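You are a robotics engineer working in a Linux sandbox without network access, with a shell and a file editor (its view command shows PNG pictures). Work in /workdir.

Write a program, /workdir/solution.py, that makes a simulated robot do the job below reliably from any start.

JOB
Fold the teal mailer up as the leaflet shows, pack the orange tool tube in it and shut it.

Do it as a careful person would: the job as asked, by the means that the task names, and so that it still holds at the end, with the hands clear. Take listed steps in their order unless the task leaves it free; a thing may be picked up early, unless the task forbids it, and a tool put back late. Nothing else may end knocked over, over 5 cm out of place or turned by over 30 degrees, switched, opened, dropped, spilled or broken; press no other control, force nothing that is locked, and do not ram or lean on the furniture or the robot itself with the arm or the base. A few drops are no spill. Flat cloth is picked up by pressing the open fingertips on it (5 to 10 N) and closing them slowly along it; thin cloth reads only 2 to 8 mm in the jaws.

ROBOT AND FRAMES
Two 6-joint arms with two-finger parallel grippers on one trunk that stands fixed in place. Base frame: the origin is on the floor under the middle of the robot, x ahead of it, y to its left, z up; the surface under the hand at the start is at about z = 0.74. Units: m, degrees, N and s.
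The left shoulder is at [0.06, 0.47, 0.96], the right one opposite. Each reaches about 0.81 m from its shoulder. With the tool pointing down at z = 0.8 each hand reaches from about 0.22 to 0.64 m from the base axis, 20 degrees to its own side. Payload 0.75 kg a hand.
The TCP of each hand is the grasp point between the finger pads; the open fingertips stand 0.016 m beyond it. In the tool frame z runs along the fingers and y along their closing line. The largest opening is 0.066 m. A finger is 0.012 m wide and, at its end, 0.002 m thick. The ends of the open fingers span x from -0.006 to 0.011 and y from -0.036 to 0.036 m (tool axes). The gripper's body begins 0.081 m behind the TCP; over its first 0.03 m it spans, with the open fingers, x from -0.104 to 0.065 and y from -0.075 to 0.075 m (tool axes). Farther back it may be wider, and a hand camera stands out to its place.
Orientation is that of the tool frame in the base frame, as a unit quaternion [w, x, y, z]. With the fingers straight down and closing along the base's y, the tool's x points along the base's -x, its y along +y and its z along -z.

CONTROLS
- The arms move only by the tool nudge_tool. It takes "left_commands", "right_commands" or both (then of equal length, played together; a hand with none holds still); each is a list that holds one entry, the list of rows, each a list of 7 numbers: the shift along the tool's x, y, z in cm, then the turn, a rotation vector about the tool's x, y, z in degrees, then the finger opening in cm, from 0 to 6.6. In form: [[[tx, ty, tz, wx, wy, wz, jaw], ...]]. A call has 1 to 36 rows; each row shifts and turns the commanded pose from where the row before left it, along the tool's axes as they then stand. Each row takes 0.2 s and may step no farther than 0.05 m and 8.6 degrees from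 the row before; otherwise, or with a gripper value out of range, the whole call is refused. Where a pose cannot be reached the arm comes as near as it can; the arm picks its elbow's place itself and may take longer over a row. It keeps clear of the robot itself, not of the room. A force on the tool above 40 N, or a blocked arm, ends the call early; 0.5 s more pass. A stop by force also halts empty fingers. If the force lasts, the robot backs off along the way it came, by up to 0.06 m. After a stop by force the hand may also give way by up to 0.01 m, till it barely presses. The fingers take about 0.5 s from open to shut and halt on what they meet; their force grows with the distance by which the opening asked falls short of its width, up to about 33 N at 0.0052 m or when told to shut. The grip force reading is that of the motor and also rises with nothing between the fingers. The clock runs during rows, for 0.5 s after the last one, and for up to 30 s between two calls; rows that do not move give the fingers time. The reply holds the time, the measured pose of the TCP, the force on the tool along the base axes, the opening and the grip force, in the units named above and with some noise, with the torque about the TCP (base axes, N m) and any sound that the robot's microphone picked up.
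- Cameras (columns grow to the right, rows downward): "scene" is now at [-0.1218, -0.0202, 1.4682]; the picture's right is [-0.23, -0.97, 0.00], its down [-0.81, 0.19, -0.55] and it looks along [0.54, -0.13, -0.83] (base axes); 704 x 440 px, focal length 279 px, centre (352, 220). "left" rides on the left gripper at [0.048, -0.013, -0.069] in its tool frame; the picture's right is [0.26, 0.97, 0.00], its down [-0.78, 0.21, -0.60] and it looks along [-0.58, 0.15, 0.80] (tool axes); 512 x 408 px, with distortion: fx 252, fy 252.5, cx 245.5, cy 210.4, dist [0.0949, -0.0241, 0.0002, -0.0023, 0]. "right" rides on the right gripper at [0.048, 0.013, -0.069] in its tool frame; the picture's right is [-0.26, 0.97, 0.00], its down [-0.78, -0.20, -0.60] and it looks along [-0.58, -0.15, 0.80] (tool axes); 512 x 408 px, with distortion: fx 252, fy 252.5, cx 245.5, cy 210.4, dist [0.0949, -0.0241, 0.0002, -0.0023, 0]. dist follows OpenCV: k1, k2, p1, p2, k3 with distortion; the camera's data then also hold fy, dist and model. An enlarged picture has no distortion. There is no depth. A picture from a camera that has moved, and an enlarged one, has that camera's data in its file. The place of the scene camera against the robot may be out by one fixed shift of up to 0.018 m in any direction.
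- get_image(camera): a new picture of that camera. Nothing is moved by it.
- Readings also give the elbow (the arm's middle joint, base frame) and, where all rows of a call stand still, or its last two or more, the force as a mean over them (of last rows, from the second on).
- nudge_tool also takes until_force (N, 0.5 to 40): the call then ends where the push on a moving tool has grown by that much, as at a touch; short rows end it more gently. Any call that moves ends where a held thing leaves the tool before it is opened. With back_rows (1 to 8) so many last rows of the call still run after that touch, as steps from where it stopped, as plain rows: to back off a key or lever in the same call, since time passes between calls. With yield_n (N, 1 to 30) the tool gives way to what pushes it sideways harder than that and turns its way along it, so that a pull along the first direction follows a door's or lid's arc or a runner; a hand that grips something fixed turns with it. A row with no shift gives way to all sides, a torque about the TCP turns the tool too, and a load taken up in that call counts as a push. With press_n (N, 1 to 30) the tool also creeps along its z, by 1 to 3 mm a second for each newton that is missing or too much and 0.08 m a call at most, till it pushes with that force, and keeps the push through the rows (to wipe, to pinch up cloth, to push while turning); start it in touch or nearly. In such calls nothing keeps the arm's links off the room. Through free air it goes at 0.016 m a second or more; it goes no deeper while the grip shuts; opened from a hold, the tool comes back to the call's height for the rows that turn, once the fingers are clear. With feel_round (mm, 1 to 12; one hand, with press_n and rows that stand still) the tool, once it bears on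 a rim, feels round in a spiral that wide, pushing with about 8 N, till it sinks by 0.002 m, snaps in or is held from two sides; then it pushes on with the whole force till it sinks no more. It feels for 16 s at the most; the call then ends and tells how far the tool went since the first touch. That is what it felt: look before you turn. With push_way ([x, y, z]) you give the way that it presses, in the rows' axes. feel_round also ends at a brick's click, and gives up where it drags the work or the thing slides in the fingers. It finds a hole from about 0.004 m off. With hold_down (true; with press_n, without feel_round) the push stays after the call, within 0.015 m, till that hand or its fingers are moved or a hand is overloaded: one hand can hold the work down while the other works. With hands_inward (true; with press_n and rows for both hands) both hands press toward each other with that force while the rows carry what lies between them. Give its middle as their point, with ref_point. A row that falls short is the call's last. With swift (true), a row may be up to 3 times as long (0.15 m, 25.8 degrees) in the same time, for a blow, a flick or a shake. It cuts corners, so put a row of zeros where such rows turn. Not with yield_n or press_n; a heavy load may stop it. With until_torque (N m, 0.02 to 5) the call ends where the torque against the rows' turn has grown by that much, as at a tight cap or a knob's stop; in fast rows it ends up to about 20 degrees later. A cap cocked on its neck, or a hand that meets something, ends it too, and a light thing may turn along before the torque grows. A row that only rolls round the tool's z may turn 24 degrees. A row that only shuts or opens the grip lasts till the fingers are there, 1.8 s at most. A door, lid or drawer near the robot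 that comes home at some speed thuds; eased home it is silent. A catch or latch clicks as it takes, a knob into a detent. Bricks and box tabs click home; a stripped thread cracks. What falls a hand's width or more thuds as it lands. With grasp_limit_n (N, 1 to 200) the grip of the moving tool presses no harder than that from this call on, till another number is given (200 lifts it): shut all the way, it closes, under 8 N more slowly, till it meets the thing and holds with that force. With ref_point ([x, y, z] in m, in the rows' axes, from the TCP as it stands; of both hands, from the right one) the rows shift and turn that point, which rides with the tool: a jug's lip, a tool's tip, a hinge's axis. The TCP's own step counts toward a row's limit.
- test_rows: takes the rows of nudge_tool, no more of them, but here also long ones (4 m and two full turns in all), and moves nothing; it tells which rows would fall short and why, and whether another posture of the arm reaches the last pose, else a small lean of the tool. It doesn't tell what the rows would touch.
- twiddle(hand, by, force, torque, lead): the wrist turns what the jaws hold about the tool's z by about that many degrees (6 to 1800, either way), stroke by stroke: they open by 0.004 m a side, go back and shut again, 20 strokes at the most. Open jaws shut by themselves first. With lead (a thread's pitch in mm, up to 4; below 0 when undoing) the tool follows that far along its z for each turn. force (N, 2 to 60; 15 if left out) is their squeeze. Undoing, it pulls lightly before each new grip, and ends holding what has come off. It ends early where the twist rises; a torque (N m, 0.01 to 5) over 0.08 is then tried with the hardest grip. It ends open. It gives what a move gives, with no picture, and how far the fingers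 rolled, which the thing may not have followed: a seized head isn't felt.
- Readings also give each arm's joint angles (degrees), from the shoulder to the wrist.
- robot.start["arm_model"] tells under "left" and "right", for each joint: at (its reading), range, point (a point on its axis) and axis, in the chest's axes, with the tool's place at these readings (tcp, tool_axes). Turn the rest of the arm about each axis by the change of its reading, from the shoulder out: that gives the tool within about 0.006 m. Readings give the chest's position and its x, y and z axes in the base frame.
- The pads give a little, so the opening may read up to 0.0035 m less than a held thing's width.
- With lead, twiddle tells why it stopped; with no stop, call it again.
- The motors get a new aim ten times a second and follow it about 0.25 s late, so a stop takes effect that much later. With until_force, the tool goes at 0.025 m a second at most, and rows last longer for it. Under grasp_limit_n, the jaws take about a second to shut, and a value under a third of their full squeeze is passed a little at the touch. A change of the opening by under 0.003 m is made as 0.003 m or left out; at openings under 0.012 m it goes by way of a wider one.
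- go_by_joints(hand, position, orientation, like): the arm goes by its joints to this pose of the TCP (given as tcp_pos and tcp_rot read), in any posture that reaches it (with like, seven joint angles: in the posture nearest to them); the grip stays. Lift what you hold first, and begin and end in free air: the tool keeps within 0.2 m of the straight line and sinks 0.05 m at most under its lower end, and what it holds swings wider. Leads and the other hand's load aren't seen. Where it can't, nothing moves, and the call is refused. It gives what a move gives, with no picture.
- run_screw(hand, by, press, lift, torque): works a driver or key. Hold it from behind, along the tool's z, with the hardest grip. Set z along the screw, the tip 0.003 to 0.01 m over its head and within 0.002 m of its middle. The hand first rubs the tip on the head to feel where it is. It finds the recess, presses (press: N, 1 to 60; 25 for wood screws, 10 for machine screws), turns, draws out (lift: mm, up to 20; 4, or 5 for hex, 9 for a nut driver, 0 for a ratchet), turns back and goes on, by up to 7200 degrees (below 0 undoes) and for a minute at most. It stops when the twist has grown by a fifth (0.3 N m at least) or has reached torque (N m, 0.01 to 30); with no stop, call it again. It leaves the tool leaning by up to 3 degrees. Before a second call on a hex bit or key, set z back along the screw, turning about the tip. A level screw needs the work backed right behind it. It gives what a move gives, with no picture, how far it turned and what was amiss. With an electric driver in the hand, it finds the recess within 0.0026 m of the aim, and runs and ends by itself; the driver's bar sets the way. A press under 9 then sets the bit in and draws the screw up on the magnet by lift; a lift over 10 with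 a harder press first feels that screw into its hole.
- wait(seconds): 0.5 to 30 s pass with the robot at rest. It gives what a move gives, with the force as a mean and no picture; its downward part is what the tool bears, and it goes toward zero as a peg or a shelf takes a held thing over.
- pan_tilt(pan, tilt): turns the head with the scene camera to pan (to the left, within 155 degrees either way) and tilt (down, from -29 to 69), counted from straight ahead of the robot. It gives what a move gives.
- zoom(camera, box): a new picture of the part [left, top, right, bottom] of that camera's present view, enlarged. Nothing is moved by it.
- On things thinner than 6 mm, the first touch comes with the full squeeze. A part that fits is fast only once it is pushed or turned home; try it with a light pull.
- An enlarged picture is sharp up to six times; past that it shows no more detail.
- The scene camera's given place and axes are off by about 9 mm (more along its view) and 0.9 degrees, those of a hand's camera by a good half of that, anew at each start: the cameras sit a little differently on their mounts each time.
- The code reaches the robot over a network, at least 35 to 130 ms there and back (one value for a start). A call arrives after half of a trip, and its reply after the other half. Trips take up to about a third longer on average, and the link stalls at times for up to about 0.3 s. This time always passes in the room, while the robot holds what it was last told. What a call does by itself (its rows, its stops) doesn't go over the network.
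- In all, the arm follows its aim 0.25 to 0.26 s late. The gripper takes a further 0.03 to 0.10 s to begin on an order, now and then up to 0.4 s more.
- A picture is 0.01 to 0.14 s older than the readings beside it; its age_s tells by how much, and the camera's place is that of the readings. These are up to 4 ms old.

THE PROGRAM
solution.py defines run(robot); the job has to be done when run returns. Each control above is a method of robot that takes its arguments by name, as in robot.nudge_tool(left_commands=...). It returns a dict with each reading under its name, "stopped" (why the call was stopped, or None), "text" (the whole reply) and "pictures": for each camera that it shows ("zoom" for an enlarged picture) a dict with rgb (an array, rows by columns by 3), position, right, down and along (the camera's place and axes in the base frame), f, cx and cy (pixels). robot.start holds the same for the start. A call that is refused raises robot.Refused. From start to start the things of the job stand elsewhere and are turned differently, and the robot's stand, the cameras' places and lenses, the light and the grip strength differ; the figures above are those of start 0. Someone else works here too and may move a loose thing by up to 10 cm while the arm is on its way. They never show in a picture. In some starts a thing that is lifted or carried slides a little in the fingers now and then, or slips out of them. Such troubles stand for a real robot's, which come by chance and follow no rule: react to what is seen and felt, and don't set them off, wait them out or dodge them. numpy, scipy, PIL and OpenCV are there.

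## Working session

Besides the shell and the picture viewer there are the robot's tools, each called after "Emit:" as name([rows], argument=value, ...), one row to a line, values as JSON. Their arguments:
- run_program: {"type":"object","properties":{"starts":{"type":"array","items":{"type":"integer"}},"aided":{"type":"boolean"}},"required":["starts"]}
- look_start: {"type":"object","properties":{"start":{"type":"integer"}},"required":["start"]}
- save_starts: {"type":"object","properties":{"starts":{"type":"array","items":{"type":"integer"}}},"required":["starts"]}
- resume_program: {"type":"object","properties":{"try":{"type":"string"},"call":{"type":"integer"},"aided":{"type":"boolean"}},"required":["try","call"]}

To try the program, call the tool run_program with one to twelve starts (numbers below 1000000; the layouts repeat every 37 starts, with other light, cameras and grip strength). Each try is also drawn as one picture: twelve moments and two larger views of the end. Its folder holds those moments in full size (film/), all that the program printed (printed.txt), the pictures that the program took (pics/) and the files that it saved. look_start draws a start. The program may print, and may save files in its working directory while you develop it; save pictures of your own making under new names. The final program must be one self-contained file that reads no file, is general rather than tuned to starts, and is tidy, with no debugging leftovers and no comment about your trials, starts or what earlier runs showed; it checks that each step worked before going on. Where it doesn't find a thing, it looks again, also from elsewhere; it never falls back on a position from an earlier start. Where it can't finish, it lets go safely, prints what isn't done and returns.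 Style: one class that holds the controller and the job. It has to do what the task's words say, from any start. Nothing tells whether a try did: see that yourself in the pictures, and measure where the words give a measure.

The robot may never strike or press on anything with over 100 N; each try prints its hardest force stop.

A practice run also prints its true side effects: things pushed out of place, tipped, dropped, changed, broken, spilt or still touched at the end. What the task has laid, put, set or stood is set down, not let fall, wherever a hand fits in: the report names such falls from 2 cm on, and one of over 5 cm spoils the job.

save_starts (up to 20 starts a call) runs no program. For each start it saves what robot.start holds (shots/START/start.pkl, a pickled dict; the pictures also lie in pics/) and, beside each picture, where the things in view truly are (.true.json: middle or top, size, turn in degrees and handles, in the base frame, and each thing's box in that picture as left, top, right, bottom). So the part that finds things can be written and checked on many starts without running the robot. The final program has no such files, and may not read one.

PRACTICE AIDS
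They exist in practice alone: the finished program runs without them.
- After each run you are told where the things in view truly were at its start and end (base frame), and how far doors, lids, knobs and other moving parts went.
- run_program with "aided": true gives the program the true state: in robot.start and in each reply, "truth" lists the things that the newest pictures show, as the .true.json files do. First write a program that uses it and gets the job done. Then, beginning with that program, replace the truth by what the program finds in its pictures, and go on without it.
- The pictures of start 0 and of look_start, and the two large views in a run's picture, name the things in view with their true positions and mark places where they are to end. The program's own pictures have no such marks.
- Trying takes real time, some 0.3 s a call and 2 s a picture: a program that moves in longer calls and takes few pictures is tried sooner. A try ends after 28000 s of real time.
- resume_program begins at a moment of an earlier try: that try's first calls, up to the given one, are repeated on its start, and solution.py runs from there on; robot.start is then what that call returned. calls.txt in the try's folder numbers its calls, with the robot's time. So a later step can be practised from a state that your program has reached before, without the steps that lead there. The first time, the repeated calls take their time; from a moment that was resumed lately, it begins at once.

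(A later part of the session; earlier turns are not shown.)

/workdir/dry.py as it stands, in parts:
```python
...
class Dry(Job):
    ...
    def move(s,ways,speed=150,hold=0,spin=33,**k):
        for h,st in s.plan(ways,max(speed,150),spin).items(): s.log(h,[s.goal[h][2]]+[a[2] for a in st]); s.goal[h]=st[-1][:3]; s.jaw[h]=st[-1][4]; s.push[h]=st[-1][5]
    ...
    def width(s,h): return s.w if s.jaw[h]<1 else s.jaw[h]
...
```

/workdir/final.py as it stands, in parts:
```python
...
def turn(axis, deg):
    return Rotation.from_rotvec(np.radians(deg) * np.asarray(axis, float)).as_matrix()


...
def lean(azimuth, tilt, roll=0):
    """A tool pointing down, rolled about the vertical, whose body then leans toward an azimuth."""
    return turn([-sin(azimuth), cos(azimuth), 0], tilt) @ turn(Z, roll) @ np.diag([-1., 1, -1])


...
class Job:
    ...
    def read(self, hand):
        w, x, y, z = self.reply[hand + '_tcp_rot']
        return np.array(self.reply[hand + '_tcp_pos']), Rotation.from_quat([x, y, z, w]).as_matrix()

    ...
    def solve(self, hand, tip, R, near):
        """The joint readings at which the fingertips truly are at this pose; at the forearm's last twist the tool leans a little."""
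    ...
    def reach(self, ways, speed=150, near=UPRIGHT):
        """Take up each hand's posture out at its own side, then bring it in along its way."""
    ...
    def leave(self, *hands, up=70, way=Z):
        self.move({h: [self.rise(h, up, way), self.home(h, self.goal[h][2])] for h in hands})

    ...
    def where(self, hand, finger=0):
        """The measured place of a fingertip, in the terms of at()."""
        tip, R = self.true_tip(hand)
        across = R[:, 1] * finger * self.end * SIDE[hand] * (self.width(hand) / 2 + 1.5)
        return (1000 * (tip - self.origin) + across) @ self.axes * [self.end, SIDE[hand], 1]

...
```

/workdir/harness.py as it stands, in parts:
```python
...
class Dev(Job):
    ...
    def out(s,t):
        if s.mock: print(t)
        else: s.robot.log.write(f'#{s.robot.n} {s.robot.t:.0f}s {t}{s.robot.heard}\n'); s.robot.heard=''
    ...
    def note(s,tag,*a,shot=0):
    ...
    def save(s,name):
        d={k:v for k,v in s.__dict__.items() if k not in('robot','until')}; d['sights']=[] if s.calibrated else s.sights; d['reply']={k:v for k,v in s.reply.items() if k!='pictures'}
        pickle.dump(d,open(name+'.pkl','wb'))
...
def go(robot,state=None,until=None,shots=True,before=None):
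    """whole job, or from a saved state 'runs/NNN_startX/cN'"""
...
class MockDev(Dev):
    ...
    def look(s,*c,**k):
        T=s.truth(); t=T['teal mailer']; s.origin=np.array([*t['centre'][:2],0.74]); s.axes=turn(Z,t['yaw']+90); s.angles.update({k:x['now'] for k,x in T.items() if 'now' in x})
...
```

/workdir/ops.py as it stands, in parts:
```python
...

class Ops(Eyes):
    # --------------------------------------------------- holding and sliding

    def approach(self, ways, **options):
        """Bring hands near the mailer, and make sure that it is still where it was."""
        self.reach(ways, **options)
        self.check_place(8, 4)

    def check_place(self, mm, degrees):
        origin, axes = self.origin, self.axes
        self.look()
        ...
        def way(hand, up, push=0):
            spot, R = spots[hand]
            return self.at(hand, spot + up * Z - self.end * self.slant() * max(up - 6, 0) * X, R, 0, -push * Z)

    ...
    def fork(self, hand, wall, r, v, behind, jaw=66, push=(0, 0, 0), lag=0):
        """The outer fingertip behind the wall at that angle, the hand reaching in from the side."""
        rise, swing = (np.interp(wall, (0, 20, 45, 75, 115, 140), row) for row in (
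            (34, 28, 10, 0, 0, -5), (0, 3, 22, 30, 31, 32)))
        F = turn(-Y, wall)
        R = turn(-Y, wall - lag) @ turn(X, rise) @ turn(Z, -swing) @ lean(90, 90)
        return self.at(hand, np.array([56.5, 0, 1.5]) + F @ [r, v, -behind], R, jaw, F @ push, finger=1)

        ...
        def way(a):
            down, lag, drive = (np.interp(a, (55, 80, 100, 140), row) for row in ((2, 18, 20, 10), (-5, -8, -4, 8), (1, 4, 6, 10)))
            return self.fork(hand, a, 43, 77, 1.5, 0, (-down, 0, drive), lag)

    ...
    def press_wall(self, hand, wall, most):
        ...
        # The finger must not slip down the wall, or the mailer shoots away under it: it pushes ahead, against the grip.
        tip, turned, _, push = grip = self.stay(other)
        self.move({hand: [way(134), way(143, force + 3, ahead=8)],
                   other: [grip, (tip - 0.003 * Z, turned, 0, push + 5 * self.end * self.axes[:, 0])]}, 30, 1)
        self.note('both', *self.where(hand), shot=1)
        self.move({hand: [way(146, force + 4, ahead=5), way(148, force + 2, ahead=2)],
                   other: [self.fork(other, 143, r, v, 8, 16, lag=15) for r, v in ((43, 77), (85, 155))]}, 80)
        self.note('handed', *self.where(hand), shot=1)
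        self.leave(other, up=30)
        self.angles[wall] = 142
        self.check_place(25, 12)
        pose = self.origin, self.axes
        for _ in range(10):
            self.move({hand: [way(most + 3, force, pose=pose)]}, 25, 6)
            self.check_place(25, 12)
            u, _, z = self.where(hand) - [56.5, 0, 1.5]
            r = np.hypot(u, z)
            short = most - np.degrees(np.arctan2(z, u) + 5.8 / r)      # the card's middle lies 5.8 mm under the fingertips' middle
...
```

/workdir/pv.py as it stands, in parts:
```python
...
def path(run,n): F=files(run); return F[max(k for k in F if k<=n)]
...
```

```bash
cd /workdir && cat ctl.py; cat harness.py; cat solution.py; cat stub.py
```

```text
from collections import Counter
from itertools import product

import numpy as np
from scipy.spatial.transform import Rotation

SIDE = {'left': 1, 'right': -1}
OTHER = {'left': 'right', 'right': 'left'}
TABLE = 0.74
TIP = np.array([0.0047, 0, 0.016])           # middle of the fingertips, tool frame
SERVO = np.array([130, 220, 250, 35, 125, 10.])   # joint stiffness, N m / rad
MOST_TRIM = np.radians([4, 2.5, 2, 7, 2.5, 5])
Q_LOW = np.radians([-175, -104, 2, -174, -105, -175])
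Q_HIGH = np.radians([175, 70, 178, 174, 126, 175])
UPRIGHT = np.array([0, 0.5, 1.3, 0, 20, 0])       # picks the posture with the wrist bent downward
REST = np.radians([0, 0, 0, 0, 70, 0])
READ_SIGN = {'left': np.array([-1, 1, 1, -1, 1, -1]), 'right': np.ones(6)}
FLANGE = np.array([[0, 0, 1], [0, 1, 0], [-1, 0, 0.]])
X, Y, Z = np.eye(3)


def cos(deg):
    return np.cos(np.radians(deg))


def sin(deg):
    return np.sin(np.radians(deg))


def turn(axis, deg):
    return Rotation.from_rotvec(np.radians(deg) * np.asarray(axis, float)).as_matrix()


def rotvec(R):
    return Rotation.from_matrix(R).as_rotvec()


def lean(azimuth, tilt, roll=0):
    """A tool pointing down, rolled about the vertical, whose body then leans toward an azimuth."""
    return turn([-sin(azimuth), cos(azimuth), 0], tilt) @ turn(Z, roll) @ np.diag([-1., 1, -1])


def along(deg):
    """The direction that leans so far from the upright toward the mailer's front."""
    return np.array([-sin(deg), 0, cos(deg)])


def shoulder(hand):
    return np.array([0.06, 0.47 * SIDE[hand], 0.96])


def forward(hand, q):
    """TCP position and axes, and each joint's axis and a point on it."""
    d = np.degrees(q)
    waist = turn(Z, d[0])
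    upper = waist @ turn(Y, d[1])
    fore = upper @ turn(Y, d[2] - 90)
    twist = fore @ turn(X, d[3])
    bend = twist @ turn(Y, d[4])
    elbow = shoulder(hand) + upper @ [0.06, 0, 0.3]
    wrist = elbow + 0.3 * fore[:, 0]
    axes = np.array([Z, upper[:, 1], fore[:, 1], fore[:, 0], twist[:, 1], bend[:, 0]])
    points = np.array([shoulder(hand), shoulder(hand), elbow, wrist, wrist, wrist])
    return wrist + 0.2 * bend[:, 0], bend @ turn(X, d[5]) @ FLANGE, axes, points


def inverse(hand, p, R, near):
    """The joint angles nearest to `near` that put the TCP at p, R; None when out of reach."""
    w = p - 0.2 * R[:, 2] - shoulder(hand)
    a, b, d, crook = np.hypot(0.06, 0.3), 0.3, np.linalg.norm(w), np.arctan2(0.06, 0.3)
    if d >= a + b:
        return None
    q1 = np.arctan2(w[1], w[0])
    q2 = np.arctan2(np.hypot(w[0], w[1]), w[2]) - np.arccos((a * a + d * d - b * b) / (2 * a * d)) - crook
    q3 = np.pi - np.arccos((a * a + b * b - d * d) / (2 * a * b)) + crook
    N = (turn(Z, np.degrees(q1)) @ turn(Y, np.degrees(q2 + q3) - 90)).T @ R @ FLANGE.T
    q4, q5, q6 = np.arctan2(N[1, 0], -N[2, 0]), np.arccos(np.clip(N[0, 0], -1, 1)), np.arctan2(N[0, 1], N[0, 2])
    both = [np.array([q1, q2, q3, q4, q5, q6]),
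            np.array([q1, q2, q3, q4 - np.copysign(np.pi, q4), -q5, q6 - np.copysign(np.pi, q6)])]
    return min(both, key=lambda q: np.linalg.norm(q - near))


class Ctl:
    DROOP = 1

    # ------------------------------------------------------------------ arms

    def read(self, hand):
        w, x, y, z = self.reply[hand + '_tcp_rot']
        return np.array(self.reply[hand + '_tcp_pos']), Rotation.from_quat([x, y, z, w]).as_matrix()

    def joints(self, hand):
        q = np.radians(np.delete(self.reply[hand + '_joint angles'], 2)) * READ_SIGN[hand]
        fine = inverse(hand, *self.read(hand), q)
        return q if fine is None or np.abs(fine - q).max() > 0.02 else fine

    @staticmethod
    def true_tcp(hand, q, fault):
        p, R = forward(hand, q + fault[:6])[:2]
        foot = Rotation.from_rotvec(fault[9:12]).as_matrix()
        return shoulder(hand) + fault[6:9] + foot @ (p - shoulder(hand)), foot @ R

    def true_tip(self, hand):
        p, R = self.true_tcp(hand, self.joints(hand), self.fault[hand])
        return p + R @ TIP, R

    def solve(self, hand, tip, R, near):
        """The joint readings at which the fingertips truly are at this pose; at the forearm's last twist the tool leans a little."""
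        fault = self.fault[hand]
        foot = Rotation.from_rotvec(fault[9:12]).as_matrix()
        for _ in range(5):
            q = inverse(hand, shoulder(hand) + foot.T @ (tip - R @ TIP - fault[6:9] - shoulder(hand)), foot.T @ R, near)
            if q is None:
                break
            q -= fault[:6]
            if (Q_LOW < q).all() and (q < Q_HIGH).all():
                return q
            beyond = q[3] - np.clip(q[3], Q_LOW[3] + 0.02, Q_HIGH[3] - 0.02)
            R = self.true_tcp(hand, q + beyond * np.array([0, 0, 0, -1, 0, np.cos(q[4])]), fault)[1]
        raise RuntimeError(f'the {hand} hand cannot reach {tip.round(3)}')

    def resync(self):
        """Take the measured poses as the commanded ones, as the robot does after a stop."""
        for h in SIDE:
            self.sent[h] = self.halted(h)
            self.relax(h)

    def relax(self, hand):
        """Let the hand's next move begin where it is, without a push."""
        self.goal[hand] = (*self.true_tip(hand), self.joints(hand))
        self.push[hand], self.drift[hand], self.trim[hand] = np.zeros(3), np.zeros(6), np.zeros(6)

    def sag(self, hand, q):
        """How far each joint hangs behind its aim from the arm's weight, and from friction."""
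        _, R, axes, points = forward(hand, q)
        moment = 0.88 * (points[2] - points[0]) + 1.44 * (points[3] - points[0]) + 0.103 * R[:, 2] - 0.014 * R[:, 0]
        load = 9.81 * np.cross(axes[1], Z) @ moment
        return (self.DROOP * np.radians([-0.02, -0.175 * load, -0.35, 0.05, -0.17, -0.08]),
                np.radians([0.14, 0.52 + 0.075 * load, 0.42, 0.17, 0.18, 0.15]))

    def halted(self, hand):
        """The pose that the robot aims at after a stop."""
        q = self.joints(hand)
        return forward(hand, q + 0.67 * self.sag(hand, q)[0])[:2]

    def command(self, hand, tip, q):
        """The pose to ask for, so that the soft, rubbing joints end at these angles and the fingertips push as wanted."""
        _, _, axes, points = forward(hand, q)
        droop, friction = self.sag(hand, q)
        give = np.cross(axes, tip - points) @ self.push[hand] / SERVO
        return forward(hand, q + self.trim[hand] + droop + self.drift[hand] * friction + give)[:2]

    def row(self, hand):
        (p0, R0), (p, R) = self.sent[hand], self.command(hand, *self.goal[hand][::2])
        step, twist = p - p0, np.degrees(rotvec(R0.T @ R))
        share = 1 / max(1, np.linalg.norm(step) / 0.049, np.linalg.norm(twist) / 8.5)
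        self.sent[hand] = p0 + share * step, R0 @ turn(twist, share)
        return [float(a) for a in (*(100 * share * R0.T @ step), *(share * twist), self.jaw[hand] / 10)]

    def jump(self, hand, way, near=UPRIGHT):
        """Go by the joints; this also ties the commanded pose to a known one."""
        tip, R = way[:2]
        q = self.solve(hand, tip, R, near)
        self.drift[hand], self.push[hand], self.trim[hand] = np.sign(q - self.joints(hand)), np.zeros(3), np.zeros(6)
        aim = self.command(hand, tip, q)
        x, y, z, w = map(float, Rotation.from_matrix(aim[1]).as_quat())
        like = np.insert(np.degrees(q) * READ_SIGN[hand], 2, 0)
        self.reply = self.robot.go_by_joints(hand=hand, position=[float(a) for a in aim[0]], orientation=[w, x, y, z],
                                             like=[float(a) for a in like])
        if self.reply['stopped']:
            self.resync()
            raise RuntimeError(self.reply['stopped'])
        self.sent[hand], self.goal[hand] = aim, (tip, R, q)

    def plan(self, ways, speed, spin):
        """Cut each hand's way into steps of one row: (tip, R, joints, jaw, the leg's last jaw, push)."""
        legs = {}
        for h, way in ways.items():
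            last, legs[h] = (*self.goal[h][:2], self.jaw[h], self.push[h]), []
            for point in way:
                twist = np.degrees(rotvec(last[1].T @ point[1]))
                need = max(5000 * np.linalg.norm(point[0] - last[0]) / speed, 5 * np.linalg.norm(twist) / spin,
                           np.linalg.norm(point[3] - last[3]) / 6, abs(point[2] - last[2]) / 22, 1)
                legs[h].append([last, point, twist, int(np.ceil(need - 1e-6))])
                last = point
        if len({len(leg) for leg in legs.values()}) == 1:
            for together in zip(*legs.values()):
                count = max(leg[3] for leg in together)
                for leg in together:
                    leg[3] = count
        steps = {h: [] for h in legs}
        for h in legs:
            q = self.goal[h][2]
            for a, b, twist, count in legs[h]:
                for k in np.arange(1, count + 1) / count:
                    tip, R = a[0] + (b[0] - a[0]) * k, a[1] @ turn(twist, k)
                    q = self.solve(h, tip, R, q)
                    steps[h].append((tip, R, q, a[2] + (b[2] - a[2]) * k, b[2], a[3] + (b[3] - a[3]) * k))
        return steps

    def move(self, ways, speed=150, hold=0, spin=33, trim=None, **options):
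        """Lead the hands through their lists of waypoints, in step where the lists are equally long.

        With trim, that share of the present error is added to what the hands lean against a load; else that fades."""
        steps = self.plan(ways, speed, spin)
        total = max(map(len, steps.values())) + hold
        trims = {h: (self.trim[h], np.zeros(6) if trim is None else
                     np.clip(self.trim[h] + trim * (self.goal[h][2] - self.joints(h)), -MOST_TRIM, MOST_TRIM)) for h in steps}
        first = 0
        while first < total:
            rows = {h: [] for h in steps}
            for h in steps:
                for i in range(first, min(first + 36, total)):
                    tip, R, q, jaw, last_jaw, self.push[h] = steps[h][min(i, len(steps[h]) - 1)]
                    self.drift[h] = np.clip(self.drift[h] + (q - self.goal[h][2]) / 0.002, -1, 1)
                    self.trim[h] = trims[h][0] + (trims[h][1] - trims[h][0]) * min(1, (i + 1) / min(len(steps[h]), 4))
                    self.goal[h] = tip, R, q
                    if abs(jaw - last_jaw) < 3.5 or jaw < 12 and last_jaw < self.jaw[h]:
                        self.jaw[h] = last_jaw
                    elif abs(jaw - self.jaw[h]) > 3.5 and jaw >= 12:
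                        self.jaw[h] = jaw
                    rows[h].append(self.row(h))
            self.reply = self.robot.nudge_tool(**{h + '_commands': [r] for h, r in rows.items()}, **options)
            stop = self.reply['stopped']
            self.clicks += self.reply['text'].partition('heard:')[2].count('click')
            if not stop:
                first += 36
            elif 'left the tool' in stop:      # card that springs off a finger counts as a lost hold: go on from there
                first += int(stop.split()[3]) - 1
                total = max(total, first + 2)
                for h in SIDE:
                    self.sent[h] = self.halted(h)
                    steps.setdefault(h, [(*self.goal[h], self.jaw[h], self.jaw[h], self.push[h])])
                    trims.setdefault(h, (self.trim[h], self.trim[h]))
            else:
                self.resync()
                raise RuntimeError(stop)

    def stay(self, hand):
        return *self.goal[hand][:2], self.jaw[hand], self.push[hand]

    def miss(self, hand):
        return 1000 * np.linalg.norm(self.true_tip(hand)[0] - self.goal[hand][0])

    def width(self, hand):
        return 1000 * self.reply[hand + '_grip_width']

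    def within_reach(self, hand, way, near=UPRIGHT):
        """Whether the hand can follow a way without stretching the arm or coming to a joint's end."""
        joints = [near]
        try:
            for point in way:
                joints.append(self.solve(hand, *point[:2], joints[-1]))
        except RuntimeError:
            return False
        joints = np.degrees(joints[1:])
        return joints[:, 2].min() > 35 and np.abs(joints[:, 3:]).max() < 165 and np.abs(np.diff(joints, axis=0)).max() < 110

    def follow(self, hand, way, speed=40, rounds=3):
        """Follow waypoints one call at a time, making up for what the load bends the arm."""
        for point in way:
            self.move({hand: [point]}, speed, 1, 25, trim=0.8)
        for _ in range(rounds):
            if self.miss(hand) > 1.5:
                self.move({hand: [self.stay(hand)]}, hold=1, trim=0.8)

    def base(self, hand, p, R, jaw=0):
        flip = np.diag([1., SIDE[hand], 1])
        return flip @ p + TABLE * Z, flip @ R @ flip, jaw, np.zeros(3)

    def home(self, hand, q):
        """The hand's resting place out at its own side, with the wrist as in these joint angles."""
        p, R = self.true_tcp(hand, np.r_[np.radians([-15 * SIDE[hand], -5, 112]), q[3:]], self.fault[hand])
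        return p + R @ TIP, R, self.jaw[hand], np.zeros(3)

    def rise(self, hand, mm, way=Z):
        tip, R, _ = self.goal[hand]
        return tip + way * mm / 1000, R, self.jaw[hand], np.zeros(3)

    def reach(self, ways, speed=150, near=UPRIGHT):
        """Take up each hand's posture out at its own side, then bring it in along its way."""
        for h, way in ways.items():
            q = self.solve(h, *way[-1][:2], near)
            for point in way[::-1]:
                q = self.solve(h, *point[:2], q)
            try:
                self.jump(h, self.home(h, q), q)
            except self.robot.Refused:
                self.jump(h, self.home(h, REST))
                self.jump(h, self.home(h, q), q)
        self.move(ways, speed, 1)

    def leave(self, *hands, up=70, way=Z):
        self.move({h: [self.rise(h, up, way), self.home(h, self.goal[h][2])] for h in hands})

    # ------------------------------------------------------ the mailer's frame

    def at(self, hand, p, R, jaw=0, push=(0, 0, 0), finger=0, pose=None):
        """A waypoint in the mailer's frame (mm), written for the left hand and mirrored for the right.

        p is where the middle of the fingertips goes, or with finger = +-1 the tip on that side of the tool's y."""
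        origin, axes = pose or (self.origin, self.axes)
        frame = axes * [self.end, SIDE[hand], 1]
        p = np.array(p, float) - R[:, 1] * finger * (jaw / 2 + 1.5)
        return origin + frame @ p / 1000, frame @ R * [1, self.end * SIDE[hand], 1], jaw, frame @ push

    def where(self, hand, finger=0):
        """The measured place of a fingertip, in the terms of at()."""
        tip, R = self.true_tip(hand)
        across = R[:, 1] * finger * self.end * SIDE[hand] * (self.width(hand) / 2 + 1.5)
        return (1000 * (tip - self.origin) + across) @ self.axes * [self.end, SIDE[hand], 1]
import sys,pickle,os,time,traceback; sys.path.insert(0,'/workdir')
import numpy as np
from job import *
import job,ops,see
np.set_printoptions(precision=3,suppress=True,linewidth=200)
ab=lambda k:''.join(w[0] for w in k.split())
def mine(n):
    n=n.replace('teal mailer ','')
    for a,b in(('outer wall','outer'),('wall top','top'),('inner wall','inner'),('lid wing','wing'),('tuck flap','tuck')): n=n.replace(a,b)
    return n
class Spy:
    """counts calls, keeps the last truth"""
    def __init__(s,robot,n=0): s.r=robot; s.start=robot.start; s.Refused=robot.Refused; s.n=n; s.T={}; s.pics=0; s.heard=''; s.t=0; s.log=open('log.txt','a',buffering=1); s.top=0
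    def __getattr__(s,name):
        f=getattr(s.r,name)
        def call(**k):
            try: r=f(**k)
            except s.Refused as e: s.log.write(f'REFUSED {name} {e}\n'); raise
            finally: s.n+=1
            s.t=r.get('t',s.t)
            if r.get('pictures'): s.T={mine(t['name']):t for t in r.get('truth',[])}; s.pics+=1
            s.heard+=''.join(' '+l for l in r.get('text','').split('\n') if l.startswith('heard'))
            for h in SIDE:
                F=np.array(r.get(h+'_contact_force',[0]))
                if np.linalg.norm(F)>31: s.log.write(f"#{s.n} {s.t:.0f}s FORCE {h[0]} {F.round().astype(int)}\n")
            if r.get('stopped') and 'left the tool' not in r['stopped']: s.log.write(f"STOP #{s.n} {r['stopped'][:150]}\n")
            return r
        return call
class Dev(Job):
    mock=False; qh=None; shots=True; until=None; only=None; view={}
    def out(s,t):
        if s.mock: print(t)
        else: s.robot.log.write(f'#{s.robot.n} {s.robot.t:.0f}s {t}{s.robot.heard}\n'); s.robot.heard=''
    def truth(s): return {mine(t['name']):t for t in s.robot.reply()['truth']} if s.mock else s.robot.T
    def offs(s,origin,axes):
        m=s.truth().get('teal mailer')
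        return f" M{(1000*axes.T@(np.array(m['centre'])-origin)-[0,0,1.5]).round().astype(int)} {(m['yaw']+90-heading_of(axes)+180)%360-180:.0f} t{m['tilt']}" if m else ''
    def seen(s,best):
        T=s.truth(); A=best[1]; t=f"look {1000*best[0][0][0]:.0f} {1000*best[0][0][1]:.0f} {heading_of(best[0][1]):.0f} sh{share(best):.2f} n{sum(best[2].values()):.0f}"+s.offs(*best[0])+' |'
        for n in PANELS:
            tr=T.get(n,{}).get('now')
            if abs(A[n])>4 or tr is not None and abs(tr)>4: t+=f" {ab(n)}={A[n]:.0f}"+(f"({tr:.0f})" if tr is not None and abs(tr-A[n])>1.5 else '' if tr is not None else '?')
        s.out(t)
    def note(s,tag,*a,shot=0):
        if tag.startswith('STEP') and s.until and s.until(s,tag[5:]): raise StopIteration
        if tag=='DONE':
            if not s.mock: s.save(f'c{s.robot.n}')
            return
        if s.only and tag not in s.only and not tag.startswith('STEP'): return
        t=f"{tag} {' '.join(f'{x:.1f}' for x in a)}"
        if tag=='tube':
            x=s.truth().get('orange tool tube')
            if x: t+=f" true {1000*x['centre'][0]:.0f} {1000*x['centre'][1]:.0f} {x['yaw']:.0f} z{1000*x['centre'][2]-740:.0f} t{x['tilt']}"
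        if shot and s.shots or s.mock:
            if not s.mock:
                tips=[s.true_tip(h)[0] for h in SIDE]; P=[s.origin+s.axes@c for c in block((-.06,-.09,0),(.06,.09,.05))]+[p+d for p in tips if np.linalg.norm(p-s.origin)<0.42 and p[2]<0.97 for d in block([-.03]*3,[.03]*3)]
                s.picture(np.array(P))
            t+=' | '+' '.join(f"{ab(k)}={x['now']:.0f}" for k,x in sorted(s.truth().items()) if k in PANELS and abs(x.get('now',0))>2.5)+' |'+s.offs(s.origin,s.axes)
        for h in SIDE:
            if s.goal[h][0][2]>0.97 or abs(s.goal[h][0][1])>0.33 or tag in('tube','adjust','bench'): continue
            e=1000*s.axes.T@(s.true_tip(h)[0]-s.goal[h][0])
            if np.linalg.norm(e)>3.5: t+=f' {h[0]}err{e.round().astype(int)}'
        if s.mock:
            t+=' '+s.robot.report()+(' '+str(np.degrees(s.goal[s.qh][2]).round().astype(int)) if s.qh else '')
            if shot: s.robot.shot(tag,**s.view)
        s.out(t)
    def save(s,name):
        d={k:v for k,v in s.__dict__.items() if k not in('robot','until')}; d['sights']=[] if s.calibrated else s.sights; d['reply']={k:v for k,v in s.reply.items() if k!='pictures'}
        pickle.dump(d,open(name+'.pkl','wb'))
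    @classmethod
    def load(k,robot,path):
        s=k.__new__(k); s.__dict__.update(pickle.load(open(path,'rb'))); s.robot=robot; return s
def go(robot,state=None,until=None,shots=True,before=None):
    """whole job, or from a saved state 'runs/NNN_startX/cN'"""
    r=Spy(robot,int(state.split('/c')[-1]) if state else 0); s=Dev.load(r,f'/workdir/{state}.pkl') if state else Dev(r); s.until=until; s.shots=shots
    try:
        if not state: s.survey(); s.note('DONE')
        if before: before(s)
        s.work(); print('FINISHED',r.t)
    except StopIteration: print('until',r.n)
    except (RuntimeError,robot.Refused) as e: print('FAILED',e); s.back_off()
    print({k:v for k,v in s.tries.items() if v>1})
class MockDev(Dev):
    mock=True; DROOP=0
    def look(s,*c,**k):
        T=s.truth(); t=T['teal mailer']; s.origin=np.array([*t['centre'][:2],0.74]); s.axes=turn(Z,t['yaw']+90); s.angles.update({k:x['now'] for k,x in T.items() if 'now' in x})
    def spot_tube(s,near,lifted=0,axes=None):
        t=s.truth()['orange tool tube']; return (np.array([*t['centre'][:2],0.74]),turn(Z,t['yaw']))
    def find_tube(s): s.tube=s.spot_tube(0)
def mocked(view={},gap=0.218,foot=0.62,**kw):
    import mock
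    r=mock.Mock(foot=foot,**kw); s=MockDev(r); s.view=view; s.gap=gap; s.foot=foot; s.parking=np.array([0.49,min(gap+.24,.41),.74]); s.calibrated=True
    for h in SIDE: s.jump(h,s.home(h,REST))
    s.look(); s.find_tube(); return s
def clearance(s,h,way,ang={},skip=(),near=None,other=True):
    """least gap (mm) of the hand at a waypoint to the things of the surrogate"""
    import mujoco
    r=s.robot; m=r.m
    if not hasattr(r,'d2'): r.d2=mujoco.MjData(m)
    d=r.d2; d.qpos[:]=r.d.qpos
    try: q=s.solve(h,way[0],way[1],np.array([0,.5,1.3,0,1.5,0]) if near is None else near)
    except RuntimeError: return -99,'reach',None
    d.qpos[r.ai[h]:r.ai[h]+8]=[*q,way[2]/2000,way[2]/2000]
    for n,i in zip(r.N,r.qa):
        for k in(n,n.split(' ',1)[-1]):
            if k in ang: d.qpos[i]=np.radians(ang[k])
    mujoco.mj_kinematics(m,d); best=(40,'')
    for g in r.G[h]:
        for o in r.O+(r.G[OTHER[h]] if other else []):
            if 'finger' in r.names[g] and r.names[o] in skip: continue
            if r.names[o]!='table' and np.linalg.norm(d.geom_xpos[g]-d.geom_xpos[o])>m.geom_rbound[g]+m.geom_rbound[o]+0.04: continue
            e=1000*mujoco.mj_geomDistance(m,d,g,o,0.04,None)
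            if 'finger' in r.names[g]: e=e*3+6
            if e<best[0] and e not in(0,6): best=(e,r.names[g].split()[1]+'|'+r.names[o])
    return round(best[0]),best[1],np.degrees(q).round().astype(int)
def leans(s,h,cases,azs,tilts,rolls,jaw=0,finger=0,n=6,skip=('floor',),other=False):
    res=[]
    for az in azs:
      for tilt in tilts:
        for roll in rolls:
            c=min((clearance(s,h,s.at(h,p,lean(az,tilt,roll),jaw,finger=finger),ang,skip,other=other) for p,ang in cases),key=lambda c:c[0])
            if c[2] is not None and abs(c[2][[3,5]]).max()<160 and abs(c[2][4])>20 and c[2][2]>45: res.append((c[0],az,tilt,roll,c[1],c[2]))
    res.sort(key=lambda r:-r[0])
    for r in res[:n]: print('  ',*r)
def best(s,h,cases,x0,jaw=0,finger=0,skip=('floor','table'),flip=False,n=250,sig=(12,4,15),other=False,q5=18):
    """local random search of (az,tilt,roll)"""
    rng=np.random.default_rng(0); near=np.array([0,.5,1.3,0,-20 if flip else 20,0])
    def f(x):
        c=min((clearance(s,h,s.at(h,p,lean(*x),jaw,finger=finger),ang,skip,near,other) for p,ang in cases),key=lambda c:c[0])
        if c[2] is None: return (-99,'',None)
        return (c[0]-max(0,abs(c[2][[3,5]]).max()-155)-2*max(0,q5-abs(c[2][4])),*c[1:])
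    x=np.array(x0,float); b=f(x)
    for i in range(n):
        y=(x+rng.normal(size=3)*sig*rng.choice([.3,1,2])).round(); c=f(y)
        if c[0]>=b[0]: x,b=y,c
    print('  ',b[0],x.astype(int),*b[1:]); return x
import sys; sys.path.insert(0,'/workdir')
from harness import *
def run(robot):
    go(robot,state='runs/070_start46/c151',until=lambda s,n:n.startswith('fold'))
import sys; sys.path.insert(0,'/workdir')
from harness import *
def run(robot):
    go(robot)
```

```bash
cd /workdir && ls runs | tail -20; diff <(sed -n '/def press_wall/,/def nudge_wall/p' ops_v8.py) <(sed -n '/def press_wall/,/def nudge_wall/p' ops.py); for r in 069_start46 070_start46 071_start46 072_start46 073_start46; do echo == $r; [ -f runs/$r/log.txt ] && grep -E 'STEP|dragged|tipped|both|handed|pressed|FORCE|STOP|REFUSED' runs/$r/log.txt | cut -c1-165 | head -40; done
```

```text
066_start8
067_start10
067_start14
067_start15
067_start17
068_start15
068_start18
068_start19
068_start5
069_start38
069_start43
069_start46
069_start49
070_start15
070_start44
070_start46
070_start49
071_start46
072_start46
073_start46
3,4c3,4
<         def way(a, force=0, gap=0, r=43, pose=None):
<             return self.at(hand, np.array([56.5, 0, 1.5]) + turn(-Y, a) @ [r, 22, -2 - gap], R, 0, -force * Z, pose=pose)
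---
>         def way(a, force=0, gap=0, r=43, ahead=0, pose=None):
>             return self.at(hand, np.array([56.5, 0, 1.5]) + turn(-Y, a) @ [r, 22, -2 - gap], R, 0, (-ahead, 0, -force), pose=pose)
12c12,15
<         self.move({hand: [way(134), way(142, force + 3)]}, 30, 1)      # from a steeper wall the mailer would shoot away
---
>         # The finger must not slip down the wall, or the mailer shoots away under it: it pushes ahead, against the grip.
>         tip, turned, _, push = grip = self.stay(other)
>         self.move({hand: [way(134), way(143, force + 3, ahead=8)],
>                    other: [grip, (tip - 0.003 * Z, turned, 0, push + 5 * self.end * self.axes[:, 0])]}, 30, 1)
14,15c17,18
<         self.move({other: [self.fork(other, 141, 43, 77, 8, 16, lag=13), self.fork(other, 143, 85, 155, 8, 16, lag=15)],
<                    hand: [way(144, force + 3), way(147, force + 2)]}, 80)
---
>         self.move({hand: [way(146, force + 4, ahead=5), way(148, force + 2, ahead=2)],
>                    other: [self.fork(other, 143, r, v, 8, 16, lag=15) for r, v in ((43, 77), (85, 155))]}, 80)
28,29c31,32
<             dwell += short < 1.5
<             if dwell == 4 or short < -12:
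---
>             dwell += int(short < 1.5) + int(short < -3)
>             if dwell >= 4:
== 069_start46
== 070_start46
#21 25s STEP put the tube aside 
#36 52s STEP slide the mailer 
#52 74s STEP measure the arms 
#89 132s STEP raise the back wall 
#126 191s dragged 78.7 65.9 39.9 2.7 | bw=62 lbe=17 | M[-1 -5  0] -1 t0 lerr[-6 -4  1] rerr[-11   4   1]
#132 203s tipped 24.3 77.0 33.2 2.2
#137 212s both 22.8 23.7 28.5 | bw=138 lbe=-3 rbe=-3 | M[-10   4   0] -5 t0 lerr[ 0 -2  4]
#139 214s handed 21.6 26.5 25.6 | bw=137 lbe=-4 rbe=-4 | M[-14   4   0] -4 t0 rerr[ 1 -4  0]
#152 227s STEP slide the mailer 
#154 227s STEP slide the mailer 
#156 227s STEP slide the mailer 
#158 227s STEP slide the mailer 
#160 227s STEP slide the mailer 
#162 227s STEP slide the mailer 
#164 227s STEP slide the mailer 
#166 227s STEP slide the mailer 
#168 227s STEP slide the mailer 
#170 227s STEP slide the mailer 
#172 227s STEP slide the mailer 
#174 227s STEP slide the mailer 
#176 227s STEP slide the mailer 
#178 227s STEP slide the mailer 
#180 227s STEP slide the mailer 
#182 227s STEP slide the mailer 
== 071_start46
#152 0s STEP slide the mailer 
== 072_start46
#152 0s STEP slide the mailer 
#155 232s STEP slide the mailer 
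#158 234s STEP slide the mailer 
#161 236s STEP slide the mailer 
#164 237s STEP slide the mailer 
#167 239s STEP slide the mailer 
#170 241s STEP slide the mailer 
#173 242s STEP slide the mailer 
#176 244s STEP slide the mailer 
#179 246s STEP slide the mailer 
#182 247s STEP slide the mailer 
#185 249s STEP slide the mailer 
#188 251s STEP slide the mailer 
#191 252s STEP slide the mailer 
#194 254s STEP slide the mailer 
#197 255s STEP slide the mailer 
== 073_start46
#152 0s STEP slide the mailer 
#161 242s dragged -15.4 60.9 6.3 0.0 | bw=72 lbe=3 | M[ -2 -10   0] -1 t0 lerr[-4 -6  1]
#165 246s STEP slide the mailer 
#183 272s STEP raise the back wall 
#200 299s dragged 81.4 70.9 39.6 2.7 | bw=63 lbe=3 | M[ 2 -5  0] -2 t0 lerr[-6 -2  1] rerr[-11   4   1]
#206 311s tipped 25.9 79.6 32.7 2.4
#211 319s both 26.4 23.4 33.7 | bw=138 lbe=-3 rbe=-3 | M[-2 -3  0] -2 t0 rerr[ 3 -1  5]
#213 322s handed 15.4 23.4 26.5 | bw=138 lbe=-6 rbe=-6 | M[-19   2   0] -6 t0 rerr[-6 -1  1]
#220 329s pressed 12.0 14.4 47.6 25.5 18.6 | bw=136 lbe=-4 rbe=-4 | M[ 1 -3  0] 0 t0 rerr[ 6 -6 -5]
#228 337s STEP slide the mailer 
#237 351s dragged -13.4 61.3 6.6 0.0 | bw=73 | M[ -2 -10   0] -2 t0 lerr[-5 -6  1]
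#241 356s STEP slide the mailer 
STOP #255 stopped in row 4 (right hand): the force on the tool passed its limit at 40 N (the readings are from after the stop); the commanded pose is now the me
#261 386s STEP raise the back wall 
#279 414s dragged 80.4 70.7 39.0 2.7 | bw=63 | M[ 1 -5  0] -2 t0 lerr[-7 -3  0] rerr[-9  3  1]
#285 427s tipped 25.7 79.5 32.5 2.2
#290 435s both 28.4 21.7 32.6 | bw=138 lbe=-3 rbe=-4 | M[-1 -3  0] -1 t0 rerr[5 0 4]
#292 437s handed 13.8 26.3 18.5 | bw=135 | M[-29   2   0] -9 t0 rerr[-7 -4 -7]
#300 447s STEP slide the mailer 
#308 464s FORCE r [-22  -4  22]
STOP #310 stopped in row 3 (right hand): the force on the tool passed its limit at 48 N (the readings are from after the stop); the commanded pose is now the me
#316 474s STEP slide the mailer 
#332 494s STEP raise the back wall 
#349 521s dragged 81.3 69.1 39.6 2.7 | bw=63 lbe=3 | M[ 2 -6  0] -2 t0 lerr[-5 -3  1] rerr[-9  3  1]
#355 534s tipped 26.2 77.7 32.8 2.4
#360 542s both 27.1 23.1 33.2 | bw=138 lbe=-3 rbe=-3 | M[-2 -4  0] -3 t0 rerr[ 4 -1  4]
#362 545s handed 15.6 22.7 28.4 | bw=140 lbe=-9 rbe=-8 | M[-15   0   0] -6 t0 rerr[-5 -1  2]
#375 557s STEP slide the mailer 
#383 576s FORCE r [-35  -3  20]
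STOP #385 stopped in row 2 (right hand): the force on the tool passed its limit at 45 N (the readings are from after the stop); the commanded pose is now the me
#391 587s STEP slide the mailer 
#407 606s STEP raise the back wall 
#425 634s dragged 80.7 69.5 38.8 2.7 | bw=63 | M[ 1 -6  0] -3 t0 lerr[-6 -4  0] rerr[-9  3  1]
#431 646s tipped 26.0 78.9 32.0 2.2
#438 655s both 24.7 20.8 35.2 | bw=138 lbe=-4 rbe=-3 | M[-2 -3  0] -2 t0 rerr[1 1 6]
#440 658s handed 16.5 21.4 29.8 | bw=141 lbe=-12 rbe=-11 | M[-11  -1   0] -4 t0 rerr[-5  1  4]
#445 664s pressed 12.0 5.8 31.4 22.6 27.5 | bw=144 lbe=-17 rbe=-16 | M[ 1 -3  0] 0 t0 rerr[ 7 -2  4]
#448 666s pressed 16.5 5.2 31.2 22.6 27.2 | bw=144 lbe=-18 rbe=-17 | M[ 1 -3  0] 0 t0 rerr[ 6 -3  4]
#451 669s pressed 21.0 3.6 30.8 22.9 26.2 | bw=145 lbe=-21 rbe=-21 | M[ 1 -3  0] -1 t0 rerr[ 5 -4  3]
#454 671s pressed 24.2 1.8 30.2 22.9 25.3 | bw=147 lbe=-25 rbe=-25 | M[ 1 -3  0] -1 t0 rerr[ 4 -4  2]
```

```bash
cd /workdir && cp ops.py ops_v9.py && cat ed.py && python3 - <<'E'
import re
s=open('ops.py').read()
a=s.index("        def way(a, force=0, gap=0, r=43, ahead=0, pose=None):")
b=s.index("        self.leave(other, up=30)\n        self.angles[wall] = 142")
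new='''        def way(a, force=0, gap=0, r=43, ahead=0, pose=None):
            return self.at(hand, np.array([56.5, 0, 1.5]) + turn(-Y, a) @ [r, self.V, -2 - gap], R, 0, (-ahead, 0, -force), pose=pose)

        other, R, force, dwell = OTHER[hand], lean(65, 20), 12, 0
        if self.width(other) < 1:
            raise RuntimeError(f'the {wall} has slipped from the jaws')
        self.angles[wall] = 130
        self.look()
        self.reach({hand: [self.at(hand, (50, 170, 150), R), self.at(hand, (45, self.V, 80), R), way(133, 0, 14)]})
        self.move({hand: [way(134), way(139, force, ahead=5)]}, 30)
        self.note('both', *self.where(hand), shot=1)
        # From a steeper wall the mailer would shoot away under one finger, so the other hand follows with a light grip.
        self.move({hand: [way(146, force + 5, ahead=5)], other: [self.fork(other, 145, 43, 77, 1.5, 0, (-5, 0, 0), 16)]},
                  10, 3, grasp_limit_n=10)
        self.note('deep', *self.where(hand), self.width(other), shot=1)
        self.move({hand: [way(147, force + 5, ahead=3), way(148, force + 3)],
                   other: [self.fork(other, 145, r, v, 9, 16, lag=16) for r, v in ((43, 77), (85, 155))]}, 80, grasp_limit_n=200)
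        self.note('handed', *self.where(hand), shot=1)
'''
s=s[:a]+new+s[b:]
s=s.replace("class Ops(Eyes):\n","class Ops(Eyes):\n    V = 0\n")
open('ops.py','w').write(s)
h=open('harness.py').read()
h=h.replace("        if s.only and tag not in s.only","        if tag=='tipped' and not s.mock: s.save(f'c{s.robot.n}'); s.out('saved')\n        if s.only and tag not in s.only")
open('harness.py','w').write(h)
E
cat > t73.py <<'E'
from harness import *
class S(Job):
    def __init__(s):
        s.fault=dict(left=np.zeros(18),right=np.zeros(18)); s.origin=np.array([.375,0,TABLE]); s.axes=np.eye(3); s.end=1
s=S()
for end,x in((1,.375),(-1,.42)):
  s.end=end; s.origin[0]=x
  for a,behind,jaw,lag in((135,1.5,0,6.5),(141,8,16,13),(145,1.5,0,16),(145,9,16,16),(147,1.5,0,18)):
    tip,R,*_=s.fork('left',a,43,77,behind,jaw,lag=lag)
    low=min((tip-d/1000*R[:,2]+y/1000*R[:,1]+xx/1000*R[:,0])[2] for d in(88,120) for y in(-77,77) for xx in(-27,17))
    fing=min((tip-d/1000*R[:,2]+sg*(jaw/2+1+.43*d)/1000*R[:,1]+xx/1000*R[:,0])[2] for d in(0,30,60) for sg in(-1,1) for xx in(-6,6))
    print(end,a,lag,'rail',round(1000*(low-TABLE)),'finger',round(1000*(fing-TABLE)),np.degrees(s.solve('left',tip,R,-UPRIGHT)).round())
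  for y in(-.03,.03,.06):
   for V in(22,0,-20):
    s.origin[1]=y
    w=s.at('right',np.array([56.5,0,1.5])+turn(-Y,140)@[43,V,-2],lean(65,20))
    try: print('  ',y,V,np.degrees(s.solve('right',*w[:2],UPRIGHT)).round())
    except RuntimeError as e: print('  ',y,V,e)
  s.origin[1]=0
E
OMP_NUM_THREADS=1 python3 t73.py; grep -h 'STEP raise the back' -A1 runs/06[5-8]*/log.txt | grep look | cut -c1-60; grep -h 'bench' runs/06[3-8]*/log.txt | cut -c1-80
```

```text
def sub(f,a,b):
    s=open(f).read(); assert s.count(a)==1,(f,a,s.count(a)); open(f,'w').write(s.replace(a,b))
def between(f,a,b,new):
    s=open(f).read(); assert s.count(a)==1,(f,a,s.count(a)); i=s.index(a); j=s.index(b,i) if b else len(s); open(f,'w').write(s[:i]+new+s[j:])
1 135 6.5 rail 13 finger 28 [-37.  40. 118.  44. -46.  27.]
1 141 13 rail 12 finger 20 [-38.  40. 119.  45. -46.  27.]
1 145 16 rail 8 finger 22 [-38.  41. 119.  43. -46.  29.]
1 145 16 rail 9 finger 18 [-38.  40. 119.  43. -47.  29.]
1 147 18 rail 7 finger 21 [-38.  41. 119.  43. -47.  29.]
   -0.03 22 [43. 46. 75. 23. 55. 30.]
   -0.03 0 [45. 49. 69. 23. 57. 33.]
   -0.03 -20 [46. 51. 64. 22. 59. 36.]
   0.03 22 [48. 54. 58. 21. 62. 39.]
   0.03 0 [49. 59. 49. 20. 65. 42.]
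   0.03 -20 [50. 64. 39. 19. 70. 45.]
   0.06 22 [50. 61. 45. 20. 67. 43.]
   0.06 0 [51. 67. 32. 19. 73. 47.]
   0.06 -20 the right hand cannot reach [0.4   0.08  0.771]
-1 135 6.5 rail 13 finger 28 [-28.  49.  93. 100. -63. -86.]
-1 141 13 rail 12 finger 20 [-28.  50.  92. 100. -62. -87.]
-1 145 16 rail 8 finger 22 [-28.  50.  92. 101. -63. -88.]
-1 145 16 rail 9 finger 18 [-28.  50.  91. 101. -63. -88.]
-1 147 18 rail 7 finger 21 [-28.  51.  91. 101. -63. -88.]
   -0.03 22 [  50.   37.   92.   10.   32. -138.]
   -0.03 0 [  51.   40.   87.    8.   34. -135.]
   -0.03 -20 [  53.   42.   82.    7.   36. -132.]
   0.03 22 [  54.   45.   77.    6.   39. -130.]
   0.03 0 [  55.   48.   71.    5.   42. -128.]
   0.03 -20 [  57.   51.   64.    4.   45. -126.]
   0.06 22 [  56.   49.   68.    5.   43. -127.]
   0.06 0 [  57.   53.   60.    4.   47. -125.]
   0.06 -20 [  58.   57.   52.    3.   51. -123.]
#91 151s look 348 0 -0 sh0.93 n222 M[3 0 1] 0 t0 |
#92 157s look 345 2 -0 sh0.89 n145 M[ 1 -1  1] 0 t0 |
#92 151s look 314 1 -0 sh0.90 n168 M[2 0 1] 0 t0 |
#92 160s look 346 -13 0 sh0.92 n209 M[-3 -1  1] -0 t0 |
#94 147s look 345 2 -1 sh0.93 n237 M[-1 -3  1] -0 t0 |
#92 158s look 346 -13 0 sh0.92 n207 M[-3 -1  1] -0 t0 |
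#94 157s look 346 1 -0 sh0.92 n220 M[-2 -2  1] -1 t0 |
#135 223s look 346 -1 -2 sh0.91 n240 M[-2 -2 -1] -0 t0 | lbe
#92 153s look 344 3 -1 sh0.87 n145 M[ 1 -1  1] -0 t0 |
#91 156s look 307 -0 0 sh0.90 n167 M[ 3 -1  1] -0 t0 |
#94 157s look 347 -0 0 sh0.92 n223 M[-3 -3  0] -0 t0 |
#92 146s look 346 0 -0 sh0.93 n235 M[ 1 -1  1] -1 t0 |
#94 160s look 348 -0 0 sh0.92 n219 M[-3 -3  1] -0 t0 |
#92 152s look 347 1 0 sh0.93 n224 M[-4 -4  1] -0 t0 |
#92 151s look 334 1 0 sh0.82 n158 M[2 3 1] -0 t0 |
#92 157s look 346 -13 -0 sh0.92 n207 M[-3 -1  1] 0 t0 |
#19 26s bench 155.0 660.0 100.0 59.8
#19 26s bench 312.5 609.0 30.4 55.5
#19 26s bench 104.0 711.0 100.0 60.5
#19 26s bench 257.0 624.0 100.0 49.0
#19 27s bench 206.0 705.0 99.1 59.0
#19 26s bench 107.0 657.0 100.0 58.7
#19 26s bench 206.0 600.0 100.0 61.4
#19 27s bench 158.0 663.0 93.4 55.5
#19 26s bench 107.0 657.0 100.0 58.7
#19 25s bench 261.5 627.0 100.0 58.8
#19 27s bench 158.0 663.0 93.4 55.5
#19 26s bench 210.5 657.0 100.0 53.4
#19 26s bench 107.0 657.0 100.0 58.7
#19 27s bench 209.0 588.0 100.0 46.0
#19 27s bench 210.5 705.0 66.0 51.2
#19 25s bench 260.0 627.0 65.1 55.7
#19 27s bench 209.0 705.0 66.0 51.3
#19 26s bench 212.0 660.0 100.0 55.4
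#19 26s bench 104.0 615.0 96.9 51.6
#19 27s bench 158.0 663.0 93.4 55.4
```

```bash
cd /workdir && cat > solution.py <<'E'
import sys; sys.path.insert(0,'/workdir')
from harness import *
def run(robot):
    go(robot,state='runs/070_start46/c88',until=lambda s,n:n.startswith('fold') or s.tries[n]>1 and 'raise' in n)
E
```

```text
(no output)
```

Emit:
resume_program(try="070_start46", call=88, aided=true)

```text
start 46: the program ran to its end; ended at 368 s after 165 calls; force stops 0; side effects: none; picture: runs/074_start46/film.png
truly, at the start (base frame, m): teal mailer middle [0.313, 0.0, 0.741], turned -81.0 degrees; orange tool tube middle [0.516, 0.224, 0.753], turned -32.0 degrees; teal mailer inside top [0.317, 0.001, 0.743], turned -81.0 degrees; teal mailer right front ear middle [0.25, -0.126, 0.741], turned to -0.0 degrees (shut 90.0, open 0.0); teal mailer right outer wall middle [0.331, -0.119, 0.741], turned to -0.0 degrees (shut 90.0, open 0.0); teal mailer front wall middle [0.231, -0.013, 0.741], turned to 0.0 degrees (shut 90.0, open 0.0); teal mailer right wall top middle [0.336, -0.148, 0.741], turned to 0.0 degrees (shut 90.0, open 0.0); teal mailer right inner wall middle [0.341, -0.177, 0.741], turned to 0.0 degrees (shut 90.0, open 0.0); teal mailer right back ear middle [0.411, -0.101, 0.741], turned to 0.0 degrees (shut 90.0, open 0.0); teal mailer back wall middle [0.395, 0.013, 0.741], turned to -0.0 degrees (shut 90.0, open 0.0); teal mailer left front ear middle [0.214, 0.101, 0.741], turned to -0.0 degrees (shut 90.0, open 0.0); teal mailer left outer wall middle [0.294, 0.119, 0.741], turned to -0.0 degrees (shut 90.0, open 0.0); teal mailer left back ear middle [0.376, 0.126, 0.741], turned to 0.0 degrees (shut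 90.0, open 0.0); teal mailer left lid wing middle [0.461, 0.126, 0.741], turned to 0.0 degrees (shut 90.0, open 0.0); teal mailer right lid wing middle [0.492, -0.074, 0.741], turned to 0.0 degrees (shut 90.0, open 0.0); teal mailer left inner wall middle [0.285, 0.177, 0.741], turned to 0.0 degrees (shut 90.0, open 0.0)
truly, at the end (base frame, m): teal mailer middle [0.423, 0.002, 0.741], turned -88.0 degrees; orange tool tube middle [0.488, 0.407, 0.753], turned -31.0 degrees; teal mailer inside top [0.427, 0.003, 0.743], turned -88.0 degrees; yellow hose plug middle [0.424, -0.339, 0.747], turned 0.0 degrees; blue hose plug middle [0.379, -0.344, 0.747], turned 0.0 degrees; teal mailer right lid wing middle [0.52, -0.095, 0.844], turned to 0.0 degrees (shut 90.0, open 0.0); teal mailer left lid wing middle [0.515, 0.107, 0.843], turned to -9.5 degrees (shut 90.0, open 0.0); red hose plug middle [0.334, -0.319, 0.747], turned 0.0 degrees; teal mailer tuck flap middle [0.541, 0.007, 0.917], turned to 0.0 degrees (shut 90.0, open 0.0); teal mailer right inner wall middle [0.43, -0.177, 0.742], turned to 0.2 degrees (shut 90.0, open 0.0); teal mailer right wall top middle [0.429, -0.147, 0.742], turned to 0.3 degrees (shut 90.0, open 0.0); teal mailer right back ear middle [0.498, -0.109, 0.763], turned to -14.5 degrees (shut 90.0, open 0.0); teal mailer left front ear middle [0.348, 0.112, 0.765], turned to -24.3 degrees (shut 90.0, open 0.0); teal mailer lid middle [0.516, 0.006, 0.843], turned to 0.2 degrees (shut 90.0, open 0.0); teal mailer right outer wall middle [0.428, -0.118, 0.742], turned to 0.0 degrees (shut 90.0, open 0.0); green hose plug middle [0.289, -0.449, 0.747], turned 0.0 degrees
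truly, parts that move: teal mailer right front ear turns from 90 (shut) to 0 (open) degrees: -0 at the start, -53.6 to 0.5 on the way, -24.3 at the end; teal mailer right outer wall turns from 90 (shut) to 0 (open) degrees: -0 at the start, -0 to 1.1 on the way, 0 at the end; teal mailer front wall turns from 90 (shut) to 0 (open) degrees: 0 at the start, 0 to 155.5 on the way, 81.5 at the end; teal mailer right wall top turns from 90 (shut) to 0 (open) degrees: 0 at the start, -0.3 to 0.4 on the way, 0.3 at the end; teal mailer right inner wall turns from 90 (shut) to 0 (open) degrees: 0 at the start, 0 to 0.3 on the way, 0.2 at the end; teal mailer right back ear turns from 90 (shut) to 0 (open) degrees: 0 at the start, -31.7 to 0 on the way, -14.5 at the end; teal mailer back wall turns from 90 (shut) to 0 (open) degrees: -0 at the start, -0 to 149.1 on the way, 70.4 at the end; teal mailer left front ear turns from 90 (shut) to 0 (open) degrees: -0 at the start, -53.6 to 36.1 on the way, -24.3 at the end
until 253
{'slide the mailer': 2, 'raise the front wall': 2}
```

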